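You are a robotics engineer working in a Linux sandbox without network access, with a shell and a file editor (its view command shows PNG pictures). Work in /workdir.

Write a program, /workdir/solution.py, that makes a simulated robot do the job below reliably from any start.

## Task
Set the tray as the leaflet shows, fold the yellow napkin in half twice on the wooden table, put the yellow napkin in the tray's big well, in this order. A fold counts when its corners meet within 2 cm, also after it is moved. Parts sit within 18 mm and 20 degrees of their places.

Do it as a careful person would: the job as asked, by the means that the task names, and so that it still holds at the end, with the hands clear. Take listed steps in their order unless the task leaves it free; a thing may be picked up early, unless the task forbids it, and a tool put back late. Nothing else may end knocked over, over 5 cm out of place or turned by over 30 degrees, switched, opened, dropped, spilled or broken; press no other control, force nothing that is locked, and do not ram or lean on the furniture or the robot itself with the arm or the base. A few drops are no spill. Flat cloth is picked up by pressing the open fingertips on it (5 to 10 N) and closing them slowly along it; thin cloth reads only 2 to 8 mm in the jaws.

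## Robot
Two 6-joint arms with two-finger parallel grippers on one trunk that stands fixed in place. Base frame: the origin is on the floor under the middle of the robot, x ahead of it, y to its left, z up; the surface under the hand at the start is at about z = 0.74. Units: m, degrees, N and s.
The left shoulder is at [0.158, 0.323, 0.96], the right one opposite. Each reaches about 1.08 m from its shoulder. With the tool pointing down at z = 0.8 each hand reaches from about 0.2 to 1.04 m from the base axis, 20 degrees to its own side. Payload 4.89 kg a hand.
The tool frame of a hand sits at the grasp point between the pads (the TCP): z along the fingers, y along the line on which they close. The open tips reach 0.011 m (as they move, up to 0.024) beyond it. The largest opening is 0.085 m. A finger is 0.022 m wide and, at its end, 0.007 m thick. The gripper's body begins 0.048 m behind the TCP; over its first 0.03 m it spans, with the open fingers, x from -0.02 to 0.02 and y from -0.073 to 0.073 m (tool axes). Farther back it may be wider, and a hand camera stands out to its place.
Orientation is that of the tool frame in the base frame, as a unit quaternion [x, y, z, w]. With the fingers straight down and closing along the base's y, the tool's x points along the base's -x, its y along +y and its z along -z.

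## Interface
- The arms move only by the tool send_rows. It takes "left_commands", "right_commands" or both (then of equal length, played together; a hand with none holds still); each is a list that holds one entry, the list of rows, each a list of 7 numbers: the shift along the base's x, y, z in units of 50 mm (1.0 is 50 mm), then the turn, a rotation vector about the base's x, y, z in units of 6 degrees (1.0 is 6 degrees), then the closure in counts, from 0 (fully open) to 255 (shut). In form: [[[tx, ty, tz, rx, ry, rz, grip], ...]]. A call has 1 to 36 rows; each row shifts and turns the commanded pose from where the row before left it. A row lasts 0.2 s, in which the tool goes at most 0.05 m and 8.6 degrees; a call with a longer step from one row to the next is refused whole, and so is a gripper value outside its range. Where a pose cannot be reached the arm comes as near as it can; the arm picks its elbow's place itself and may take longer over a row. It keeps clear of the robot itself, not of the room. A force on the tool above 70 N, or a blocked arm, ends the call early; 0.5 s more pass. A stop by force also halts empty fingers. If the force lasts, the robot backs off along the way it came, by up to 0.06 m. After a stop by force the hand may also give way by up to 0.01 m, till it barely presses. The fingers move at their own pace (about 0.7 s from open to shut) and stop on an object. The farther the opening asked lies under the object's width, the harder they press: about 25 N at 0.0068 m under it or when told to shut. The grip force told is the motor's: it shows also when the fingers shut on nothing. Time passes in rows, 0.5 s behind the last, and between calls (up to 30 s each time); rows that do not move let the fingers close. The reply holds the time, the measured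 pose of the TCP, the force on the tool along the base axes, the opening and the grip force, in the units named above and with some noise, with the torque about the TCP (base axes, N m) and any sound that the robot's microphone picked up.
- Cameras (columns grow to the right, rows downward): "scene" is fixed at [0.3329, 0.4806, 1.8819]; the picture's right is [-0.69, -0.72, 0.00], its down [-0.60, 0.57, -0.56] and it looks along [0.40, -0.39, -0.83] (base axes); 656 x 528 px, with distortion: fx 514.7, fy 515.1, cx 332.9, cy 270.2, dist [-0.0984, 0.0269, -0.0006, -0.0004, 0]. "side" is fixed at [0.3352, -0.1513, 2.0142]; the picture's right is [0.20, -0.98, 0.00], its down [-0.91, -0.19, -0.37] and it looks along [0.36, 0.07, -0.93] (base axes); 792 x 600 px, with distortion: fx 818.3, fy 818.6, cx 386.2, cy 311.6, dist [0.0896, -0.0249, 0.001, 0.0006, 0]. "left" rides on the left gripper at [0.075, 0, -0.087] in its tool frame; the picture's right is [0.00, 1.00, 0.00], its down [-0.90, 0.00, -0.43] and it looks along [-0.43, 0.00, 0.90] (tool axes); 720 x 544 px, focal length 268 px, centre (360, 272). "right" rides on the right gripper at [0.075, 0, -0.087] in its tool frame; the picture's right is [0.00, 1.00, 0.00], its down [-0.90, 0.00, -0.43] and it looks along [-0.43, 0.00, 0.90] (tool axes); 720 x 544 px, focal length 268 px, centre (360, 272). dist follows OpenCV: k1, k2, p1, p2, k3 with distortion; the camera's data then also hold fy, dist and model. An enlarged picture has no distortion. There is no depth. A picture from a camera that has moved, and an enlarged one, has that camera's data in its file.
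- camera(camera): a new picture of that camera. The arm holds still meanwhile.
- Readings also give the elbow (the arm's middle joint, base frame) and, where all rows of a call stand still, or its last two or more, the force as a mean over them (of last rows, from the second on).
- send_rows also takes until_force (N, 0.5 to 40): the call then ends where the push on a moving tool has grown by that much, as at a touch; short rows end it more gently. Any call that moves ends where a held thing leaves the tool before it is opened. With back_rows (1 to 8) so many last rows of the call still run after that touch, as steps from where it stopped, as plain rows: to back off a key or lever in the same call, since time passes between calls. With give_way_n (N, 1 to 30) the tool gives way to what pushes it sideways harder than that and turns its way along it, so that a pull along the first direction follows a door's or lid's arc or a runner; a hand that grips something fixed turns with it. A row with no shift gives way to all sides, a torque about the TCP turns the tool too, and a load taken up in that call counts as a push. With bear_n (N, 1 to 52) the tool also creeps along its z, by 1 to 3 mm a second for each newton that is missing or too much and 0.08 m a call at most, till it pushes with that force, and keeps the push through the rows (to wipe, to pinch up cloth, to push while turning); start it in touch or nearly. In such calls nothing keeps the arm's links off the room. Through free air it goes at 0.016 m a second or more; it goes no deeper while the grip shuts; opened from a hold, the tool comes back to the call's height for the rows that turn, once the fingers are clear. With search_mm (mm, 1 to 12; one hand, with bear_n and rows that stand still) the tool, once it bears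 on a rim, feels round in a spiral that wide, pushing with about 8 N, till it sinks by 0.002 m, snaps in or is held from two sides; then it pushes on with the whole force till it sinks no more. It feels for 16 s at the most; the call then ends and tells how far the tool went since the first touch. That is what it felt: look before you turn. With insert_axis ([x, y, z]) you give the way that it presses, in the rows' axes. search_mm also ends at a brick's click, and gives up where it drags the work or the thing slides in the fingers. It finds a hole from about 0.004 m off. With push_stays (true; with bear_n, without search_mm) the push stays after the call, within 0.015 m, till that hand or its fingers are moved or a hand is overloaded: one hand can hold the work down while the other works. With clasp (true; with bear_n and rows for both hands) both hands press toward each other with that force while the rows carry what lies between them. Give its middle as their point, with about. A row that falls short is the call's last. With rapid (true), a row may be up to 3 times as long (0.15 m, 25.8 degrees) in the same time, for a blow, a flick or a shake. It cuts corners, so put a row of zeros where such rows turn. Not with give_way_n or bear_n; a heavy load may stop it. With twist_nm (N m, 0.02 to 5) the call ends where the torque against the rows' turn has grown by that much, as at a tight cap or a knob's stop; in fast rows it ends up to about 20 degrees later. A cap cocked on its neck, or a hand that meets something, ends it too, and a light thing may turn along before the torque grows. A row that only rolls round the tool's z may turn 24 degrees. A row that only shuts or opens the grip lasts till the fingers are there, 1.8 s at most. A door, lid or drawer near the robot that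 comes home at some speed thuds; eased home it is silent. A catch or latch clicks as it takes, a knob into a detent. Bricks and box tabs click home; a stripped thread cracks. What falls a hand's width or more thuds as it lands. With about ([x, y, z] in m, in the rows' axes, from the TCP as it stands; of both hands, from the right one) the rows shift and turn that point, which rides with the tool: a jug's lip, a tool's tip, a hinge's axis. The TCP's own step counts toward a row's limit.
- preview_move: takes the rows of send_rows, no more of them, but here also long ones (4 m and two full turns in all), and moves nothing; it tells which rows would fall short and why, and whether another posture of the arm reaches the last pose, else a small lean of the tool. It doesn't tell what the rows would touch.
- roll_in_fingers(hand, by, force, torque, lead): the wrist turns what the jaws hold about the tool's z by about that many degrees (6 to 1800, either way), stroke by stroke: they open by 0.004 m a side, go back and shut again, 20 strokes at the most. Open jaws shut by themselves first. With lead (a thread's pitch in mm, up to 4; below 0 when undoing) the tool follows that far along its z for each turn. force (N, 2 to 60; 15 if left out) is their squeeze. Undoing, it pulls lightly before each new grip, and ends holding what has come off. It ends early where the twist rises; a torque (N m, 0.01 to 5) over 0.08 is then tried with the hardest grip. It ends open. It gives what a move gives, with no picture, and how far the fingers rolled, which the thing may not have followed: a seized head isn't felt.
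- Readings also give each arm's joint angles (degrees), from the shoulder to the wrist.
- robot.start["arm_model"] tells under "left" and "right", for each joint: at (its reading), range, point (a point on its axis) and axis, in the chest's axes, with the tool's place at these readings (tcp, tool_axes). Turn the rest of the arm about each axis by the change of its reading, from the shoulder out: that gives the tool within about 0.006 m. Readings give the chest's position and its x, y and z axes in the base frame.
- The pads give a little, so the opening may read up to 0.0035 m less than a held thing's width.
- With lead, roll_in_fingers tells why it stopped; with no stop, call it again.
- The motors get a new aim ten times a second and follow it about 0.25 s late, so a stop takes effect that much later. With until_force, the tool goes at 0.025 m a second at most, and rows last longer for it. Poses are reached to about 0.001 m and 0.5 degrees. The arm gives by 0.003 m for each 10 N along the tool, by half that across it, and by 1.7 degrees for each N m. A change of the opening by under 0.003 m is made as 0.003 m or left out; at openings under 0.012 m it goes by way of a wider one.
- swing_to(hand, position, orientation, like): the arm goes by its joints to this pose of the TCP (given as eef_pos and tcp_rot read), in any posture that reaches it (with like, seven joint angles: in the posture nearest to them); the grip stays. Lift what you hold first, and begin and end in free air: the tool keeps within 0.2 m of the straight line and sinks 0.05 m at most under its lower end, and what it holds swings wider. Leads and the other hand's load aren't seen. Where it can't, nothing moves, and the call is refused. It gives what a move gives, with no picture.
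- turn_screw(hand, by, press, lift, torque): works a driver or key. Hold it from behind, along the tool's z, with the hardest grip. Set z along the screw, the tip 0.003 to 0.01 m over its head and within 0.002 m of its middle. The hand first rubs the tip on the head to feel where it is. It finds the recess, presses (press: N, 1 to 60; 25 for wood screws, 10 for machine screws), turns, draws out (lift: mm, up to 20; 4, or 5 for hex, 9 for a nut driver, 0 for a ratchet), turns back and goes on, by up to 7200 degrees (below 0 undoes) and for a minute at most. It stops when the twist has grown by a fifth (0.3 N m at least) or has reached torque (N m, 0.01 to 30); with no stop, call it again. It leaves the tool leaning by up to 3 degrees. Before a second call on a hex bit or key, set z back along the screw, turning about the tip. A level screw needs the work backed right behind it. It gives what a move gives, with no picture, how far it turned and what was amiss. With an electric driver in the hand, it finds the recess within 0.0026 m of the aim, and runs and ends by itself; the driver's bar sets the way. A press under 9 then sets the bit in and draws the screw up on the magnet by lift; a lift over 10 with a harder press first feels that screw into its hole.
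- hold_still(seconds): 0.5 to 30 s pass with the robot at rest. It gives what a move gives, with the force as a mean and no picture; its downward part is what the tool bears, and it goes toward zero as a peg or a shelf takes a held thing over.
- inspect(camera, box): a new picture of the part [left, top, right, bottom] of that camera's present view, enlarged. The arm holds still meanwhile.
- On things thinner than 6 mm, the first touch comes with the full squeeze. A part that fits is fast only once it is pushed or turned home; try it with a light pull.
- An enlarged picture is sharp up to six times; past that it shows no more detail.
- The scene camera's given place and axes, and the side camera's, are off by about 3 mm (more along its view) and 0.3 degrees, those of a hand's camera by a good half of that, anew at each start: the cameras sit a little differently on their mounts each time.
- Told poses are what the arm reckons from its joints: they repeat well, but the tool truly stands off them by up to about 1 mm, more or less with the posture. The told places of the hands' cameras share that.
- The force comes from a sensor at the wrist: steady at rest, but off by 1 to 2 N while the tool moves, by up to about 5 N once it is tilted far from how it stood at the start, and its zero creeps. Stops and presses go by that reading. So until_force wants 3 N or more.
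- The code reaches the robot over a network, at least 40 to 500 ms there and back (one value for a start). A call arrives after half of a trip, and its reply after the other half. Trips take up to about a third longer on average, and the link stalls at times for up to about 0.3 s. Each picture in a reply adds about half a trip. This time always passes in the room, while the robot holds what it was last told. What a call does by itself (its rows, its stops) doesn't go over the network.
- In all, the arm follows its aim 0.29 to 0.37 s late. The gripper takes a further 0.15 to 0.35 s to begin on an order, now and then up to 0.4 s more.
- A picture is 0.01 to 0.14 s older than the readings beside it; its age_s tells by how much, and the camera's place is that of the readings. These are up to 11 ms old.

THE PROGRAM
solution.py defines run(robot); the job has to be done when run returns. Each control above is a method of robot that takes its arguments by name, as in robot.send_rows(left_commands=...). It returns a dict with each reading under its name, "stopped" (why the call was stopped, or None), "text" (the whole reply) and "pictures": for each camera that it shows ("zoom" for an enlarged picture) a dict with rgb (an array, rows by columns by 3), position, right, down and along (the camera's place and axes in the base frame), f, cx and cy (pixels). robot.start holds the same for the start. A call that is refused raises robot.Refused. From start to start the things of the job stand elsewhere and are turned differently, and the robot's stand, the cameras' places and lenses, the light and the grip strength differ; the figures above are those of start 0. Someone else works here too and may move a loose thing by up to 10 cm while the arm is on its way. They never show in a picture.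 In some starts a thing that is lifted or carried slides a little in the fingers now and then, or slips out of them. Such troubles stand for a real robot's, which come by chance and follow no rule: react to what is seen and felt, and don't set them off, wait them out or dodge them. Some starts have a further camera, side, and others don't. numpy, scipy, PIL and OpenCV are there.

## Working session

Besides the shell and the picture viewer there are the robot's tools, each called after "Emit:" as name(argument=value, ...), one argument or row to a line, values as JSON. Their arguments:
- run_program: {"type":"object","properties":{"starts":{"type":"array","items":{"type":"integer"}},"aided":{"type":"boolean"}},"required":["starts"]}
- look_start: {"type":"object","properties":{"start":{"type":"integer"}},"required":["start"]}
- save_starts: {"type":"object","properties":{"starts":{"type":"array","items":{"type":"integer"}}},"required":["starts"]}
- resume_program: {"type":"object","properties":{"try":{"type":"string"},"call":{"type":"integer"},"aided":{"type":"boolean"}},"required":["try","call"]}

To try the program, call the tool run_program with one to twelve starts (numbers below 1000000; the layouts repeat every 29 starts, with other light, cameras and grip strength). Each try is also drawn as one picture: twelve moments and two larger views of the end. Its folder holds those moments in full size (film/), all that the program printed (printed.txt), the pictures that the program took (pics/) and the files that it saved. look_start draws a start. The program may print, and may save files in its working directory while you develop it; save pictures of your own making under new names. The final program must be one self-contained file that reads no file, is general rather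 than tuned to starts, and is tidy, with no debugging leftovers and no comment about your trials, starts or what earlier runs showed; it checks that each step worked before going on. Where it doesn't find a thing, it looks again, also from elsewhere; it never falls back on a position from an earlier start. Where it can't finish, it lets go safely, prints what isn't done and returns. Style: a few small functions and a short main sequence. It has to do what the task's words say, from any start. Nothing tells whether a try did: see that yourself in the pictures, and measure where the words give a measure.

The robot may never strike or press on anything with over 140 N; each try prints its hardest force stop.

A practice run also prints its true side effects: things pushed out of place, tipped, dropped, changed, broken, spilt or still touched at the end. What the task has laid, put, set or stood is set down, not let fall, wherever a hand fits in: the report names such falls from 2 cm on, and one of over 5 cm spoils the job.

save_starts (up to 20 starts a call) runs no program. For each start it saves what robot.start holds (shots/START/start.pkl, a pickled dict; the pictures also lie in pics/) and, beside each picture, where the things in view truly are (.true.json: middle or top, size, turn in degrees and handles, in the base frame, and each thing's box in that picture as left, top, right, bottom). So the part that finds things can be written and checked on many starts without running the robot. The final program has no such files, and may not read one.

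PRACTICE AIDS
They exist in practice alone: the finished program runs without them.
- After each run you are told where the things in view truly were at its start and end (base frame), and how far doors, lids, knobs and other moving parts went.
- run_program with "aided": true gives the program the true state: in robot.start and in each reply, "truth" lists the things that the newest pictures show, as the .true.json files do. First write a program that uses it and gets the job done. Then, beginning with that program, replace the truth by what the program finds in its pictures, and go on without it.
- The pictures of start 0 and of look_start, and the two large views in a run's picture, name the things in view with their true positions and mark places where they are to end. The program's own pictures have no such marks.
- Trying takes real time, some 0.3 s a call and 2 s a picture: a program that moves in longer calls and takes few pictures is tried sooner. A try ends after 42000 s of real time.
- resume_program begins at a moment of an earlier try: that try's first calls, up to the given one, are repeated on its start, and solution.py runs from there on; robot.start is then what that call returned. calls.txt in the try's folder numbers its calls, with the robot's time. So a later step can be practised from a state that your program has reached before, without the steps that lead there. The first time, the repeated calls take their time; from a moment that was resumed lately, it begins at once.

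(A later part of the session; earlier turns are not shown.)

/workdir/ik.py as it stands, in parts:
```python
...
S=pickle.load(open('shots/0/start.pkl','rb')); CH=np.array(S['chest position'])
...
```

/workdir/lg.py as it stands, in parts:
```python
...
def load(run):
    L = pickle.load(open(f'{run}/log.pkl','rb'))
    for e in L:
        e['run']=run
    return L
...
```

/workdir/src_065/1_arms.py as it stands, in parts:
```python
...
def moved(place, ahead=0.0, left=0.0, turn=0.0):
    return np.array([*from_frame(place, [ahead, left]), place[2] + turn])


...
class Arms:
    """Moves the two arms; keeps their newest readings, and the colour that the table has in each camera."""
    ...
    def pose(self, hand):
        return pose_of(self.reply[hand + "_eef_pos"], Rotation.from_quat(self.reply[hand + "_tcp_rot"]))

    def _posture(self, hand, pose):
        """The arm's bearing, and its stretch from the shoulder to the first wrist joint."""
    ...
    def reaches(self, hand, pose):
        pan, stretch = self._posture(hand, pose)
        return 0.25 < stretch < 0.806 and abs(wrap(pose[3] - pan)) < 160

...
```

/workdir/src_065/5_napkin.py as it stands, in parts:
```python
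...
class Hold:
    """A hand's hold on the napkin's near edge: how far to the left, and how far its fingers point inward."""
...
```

```bash
cd /workdir; for d in runs/067_start1018 runs/067_start1034; do echo $d; tail -24 $d/calls.txt | cut -c1-60 | tr '\n' '|'; echo; done; python - <<'E'
import numpy as np, solution as S
class R: start={"chest position":[0,0,.96],"left_gripper_width":.085,"right_gripper_width":.085}
a=S.Arms(R)
for tray in ([0.393,-0.774,-45],[0.825,-0.42,0],[0.825,-0.32,0],[0.875,-0.42,0]):
    well=S.moved(np.array(tray),S.WELL,0.003); h=S.Hold("right",-0.012,0)
    print(tray)
    for p in [(0.076, 0.18, 0), (0.076, 0.14, 5), (0.04, 0.105, 15), (0.002, 0.07, 30), (-0.04, 0.04, 40), (-0.055, 0.021, 40)]:
        q=h.pose(well,*p); print('  ',p,q.round(3),np.round(a._posture('right',q),3),a.reaches('right',q))
E
cat ik2.py | head -60
```

```text
runs/067_start1018
256 573.9 s camera|257 576.4 s send_rows|258 578.4 s send_rows|259 582.1 s send_rows|260 586.2 s send_rows|261 589.5 s send_rows|262 592.3 s send_rows|263 595.6 s send_rows|264 601.5 s send_rows|265 604.7 s send_rows|266 605.8 s send_rows|267 606.9 s send_rows|268 608.2 s send_rows|269 609.8 s send_rows|270 614.3 s send_rows|271 614.6 s camera|272 617.1 s send_rows|273 617.4 s camera|274 621.3 s send_rows|275 621.6 s camera|276 627.3 s send_rows|277 627.6 s camera|278 630.0 s send_rows|279 630.4 s camera|
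runs/067_start1034
217 446.3 s send_rows|218 449.8 s send_rows|219 453.7 s send_rows|220 456.7 s send_rows|221 459.2 s send_rows|222 462.2 s send_rows|223 468.1 s send_rows|224 471.0 s send_rows|225 471.8 s send_rows|226 472.7 s send_rows|227 473.7 s send_rows|228 475.2 s send_rows|229 479.4 s send_rows|230 479.5 s camera|231 481.5 s send_rows|232 481.6 s camera|233 484.3 s send_rows|234 484.4 s camera|235 488.8 s send_rows|236 488.8 s camera|237 490.5 s send_rows|238 490.5 s camera|239 492.6 s send_rows|240 492.6 s camera|
[0.393, -0.774, -45]
   (0.076, 0.18, 0) [ 0.389 -0.783  0.944 45.     0.     0.   ] [-63.647   0.435] True
   (0.076, 0.14, 5) [ 0.388 -0.782  0.904 45.     3.536 -3.536] [-64.594   0.39 ] True
   (0.04, 0.105, 15) [  0.36   -0.753   0.868  45.     10.607 -10.607] [-68.88   0.29] True
   (0.002, 0.07, 30) [  0.329  -0.722   0.831  45.     21.213 -21.213] [-78.012   0.164] False
   (-0.04, 0.04, 40) [  0.296  -0.69    0.799  45.     28.284 -28.284] [-9.2761e+01  7.1000e-02] False
   (-0.055, 0.021, 40) [  0.286  -0.68    0.78   45.     28.284 -28.284] [-9.7348e+01  6.0000e-02] False
[0.825, -0.42, 0]
   (0.076, 0.18, 0) [ 0.829 -0.429  0.944 90.     0.     0.   ] [-10.705   0.695] True
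   (0.076, 0.14, 5) [ 0.827 -0.429  0.904 90.     5.     0.   ] [-11.041   0.658] True
   (0.04, 0.105, 15) [ 0.787 -0.429  0.868 90.    15.     0.   ] [-12.416   0.566] True
   (0.002, 0.07, 30) [ 0.743 -0.429  0.831 90.    30.     0.   ] [-14.713   0.46 ] True
   (-0.04, 0.04, 40) [ 0.697 -0.429  0.799 90.    40.     0.   ] [-17.213   0.387] True
   (-0.055, 0.021, 40) [ 0.682 -0.429  0.78  90.    40.     0.   ] [-17.781   0.374] True
[0.825, -0.32, 0]
   (0.076, 0.18, 0) [ 0.829 -0.329  0.944 90.     0.     0.   ] [-3.216  0.7  ] True
   (0.076, 0.14, 5) [ 0.827 -0.329  0.904 90.     5.     0.   ] [-3.317  0.664] True
   (0.04, 0.105, 15) [ 0.787 -0.329  0.868 90.    15.     0.   ] [-3.729  0.572] True
   (0.002, 0.07, 30) [ 0.743 -0.329  0.831 90.    30.     0.   ] [-4.417  0.468] True
   (-0.04, 0.04, 40) [ 0.697 -0.329  0.799 90.    40.     0.   ] [-5.164  0.397] True
   (-0.055, 0.021, 40) [ 0.682 -0.329  0.78  90.    40.     0.   ] [-5.333  0.384] True
[0.875, -0.42, 0]
   (0.076, 0.18, 0) [ 0.879 -0.429  0.944 90.     0.     0.   ] [-10.046   0.743] True
   (0.076, 0.14, 5) [ 0.877 -0.429  0.904 90.     5.     0.   ] [-10.341   0.707] True
   (0.04, 0.105, 15) [ 0.837 -0.429  0.868 90.    15.     0.   ] [-11.537   0.616] True
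   (0.002, 0.07, 30) [ 0.793 -0.429  0.831 90.    30.     0.   ] [-13.491   0.511] True
   (-0.04, 0.04, 40) [ 0.747 -0.429  0.799 90.    40.     0.   ] [-15.56    0.439] True
   (-0.055, 0.021, 40) [ 0.732 -0.429  0.78  90.    40.     0.   ] [-16.021   0.425] True
from ik import *
import sys
def pose_of(place, turn):
    along = turn.apply([0, 0, 1])
    lean = along[:2] / max(norm(along[:2]), 1e-9) * np.degrees(np.arccos(np.clip(-along[2], -1, 1)))
    spin = Rotation.from_rotvec([-lean[1], lean[0], 0.0], degrees=True) * turn
    return np.array([*place, bearing(spin.apply([-1, 0, 0])), *lean])
def H(T,u,v,h,side,lean,splay,yaw=0):
    R=Rotation.from_euler('xyz',[-side*splay,-lean,T[2]+yaw],degrees=True)*rotation([0,0,0,-90*side,0,0])
    return pose_of(np.array([*from_frame(T,[u,v]),TABLE_Z+h])-R.apply([0,0,.024]),R)
def show(tag,hand,way):
    print('  ',tag,*[f"{q.round().astype(int).tolist()}{'!' if e>.003 else ''}".replace(' ','') for q,e in follow(hand,way,n=5)[1:]])
if __name__=='__main__':
  for name,T in TABLES.items():
    for v0 in ((.05,) if name!='rot' else (.25,)):
        print(name,v0)
        for hand,s in (('left',1),('right',-1)):
          for w,sp in ((.139,0),(.139,20),(.06,20)):
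            if name!='rot' and (w,sp)==(.139,0): continue
            v=v0+s*w
            show(f'{hand[0]} {w} {sp}',hand,[P(T,0,v,.2,0,0),H(T,-.02,v,.1,s,0,0),H(T,-.05,v,-.006,s,78,sp),H(T,0,v,.02,s,78,sp),H(T,-.03,v,.31,s,0,sp),H(T,.2,v,.2,s,45 if name=='rot' else 20,sp)])
        show('carry','right',[P(T,0,v0,.2,0,0),H(T,-.02,v0-.06,.1,-1,0,0),H(T,0,v0-.06,0,-1,78,20),H(T,.08,v0,.25,-1,0,-25),H(T,.21,-.39,.22,-1,0,-25,-45),H(T,.09,-.27,.02,-1,40,-25,-45)])
```

```bash
cd /workdir && cp final_055.py solution.py && python -c "import solution; print('imports ok')" && cmp solution.py final_055.py && grep -c "open(" solution.py; python - <<'E'
import glob,json
for d in sorted(glob.glob('runs/05[5-9]_*')):
    f=sorted(glob.glob(d+'/pics/*right.json'))
    if len(f)>20: print(d, [round(x,2) for x in json.load(open(f[-1]))['position']])
E
```

```text
imports ok
0
runs/055_start1025 [0.88, -0.42, 0.99]
runs/055_start1030 [0.89, -0.38, 0.99]
runs/055_start1037 [0.89, -0.33, 0.99]
runs/055_start1055 [0.86, -0.33, 0.99]
runs/055_start1057 [0.86, -0.42, 0.99]
runs/056_start1017 [0.87, -0.35, 0.99]
runs/056_start1020 [0.86, -0.33, 0.99]
runs/056_start1029 [0.86, -0.38, 0.99]
runs/056_start1035 [0.86, -0.32, 0.99]
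runs/056_start1038 [0.86, -0.42, 0.99]
```

```bash
cd /workdir; for v in 048 051 055; do echo == $v; sed -n '/^def lay_in_well/,/room.napkin = /p' final_$v.py | tail -7 | cut -c1-170; done; python - <<'E'
import glob,json
for d in sorted(glob.glob('runs/04[1-9]_*')+glob.glob('runs/05[0-4]_*')):
    f=sorted(glob.glob(d+'/pics/*right.json'))
    if len(f)>20:
        p=json.load(open(f[-1]))['position']
        if p[1]<-0.6: print(d,[round(x,2) for x in p], open(d+'/printed.txt').read().strip()[-200:].replace('\n',' | '))
E
```

```text
== 048
    hold.splay -= 45
    draw(arms, [hold], bench, [(0.08, 0.23, 0)], 0.12)
    hold.left, well = 0.01, moved(room.tray, WELL, 0, -45)
    draw(arms, [hold], well, [(0.1, 0.23, 0)], 0.15)
    draw(arms, [hold], well, [(0.11, 0.18, 0), (0.07, 0.137, 15)], 0.1)
    lay_down(arms, [hold], well, -0.072, 0.02, 40)
    room.napkin = well[:2]
== 051
    hold.splay -= 45
    draw(arms, [hold], bench, [(0.08, 0.23, 0)], 0.12)
    hold.left, well = 0.01, moved(room.tray, WELL, 0, -45)
    draw(arms, [hold], well, [(0.1, 0.23, 0)], 0.15)
    draw(arms, [hold], well, [(0.11, 0.18, 0), (0.07, 0.137, 15)], 0.1)
    lay_down(arms, [hold], well, -0.072, 0.02, 40)
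    room.napkin = well[:2]
== 055
    hold.splay -= 45
    draw(arms, [hold], bench, [(0.08, 0.23, 0)], 0.12)
    hold.left, well = 0.01, moved(room.tray, WELL, 0, -45)
    draw(arms, [hold], well, [(0.1, 0.23, 0)], 0.15)
    draw(arms, [hold], well, [(0.11, 0.18, 0), (0.07, 0.137, 15)], 0.1)
    lay_down(arms, [hold], well, -0.072, 0.02, 40)
    room.napkin = well[:2]
runs/041_start19 [0.43, -0.81, 0.99] Trying again: stopped in row 19 (right hand): the held thing left the tool; the commanded pose is now the measured one | The tray is set and the folded napkin lies in its big well.
runs/052_start1027 [0.43, -0.81, 0.99] The tray is set and the folded napkin lies in its big well.
runs/053_start1033 [0.43, -0.81, 0.99] The tray is set and the folded napkin lies in its big well.
```

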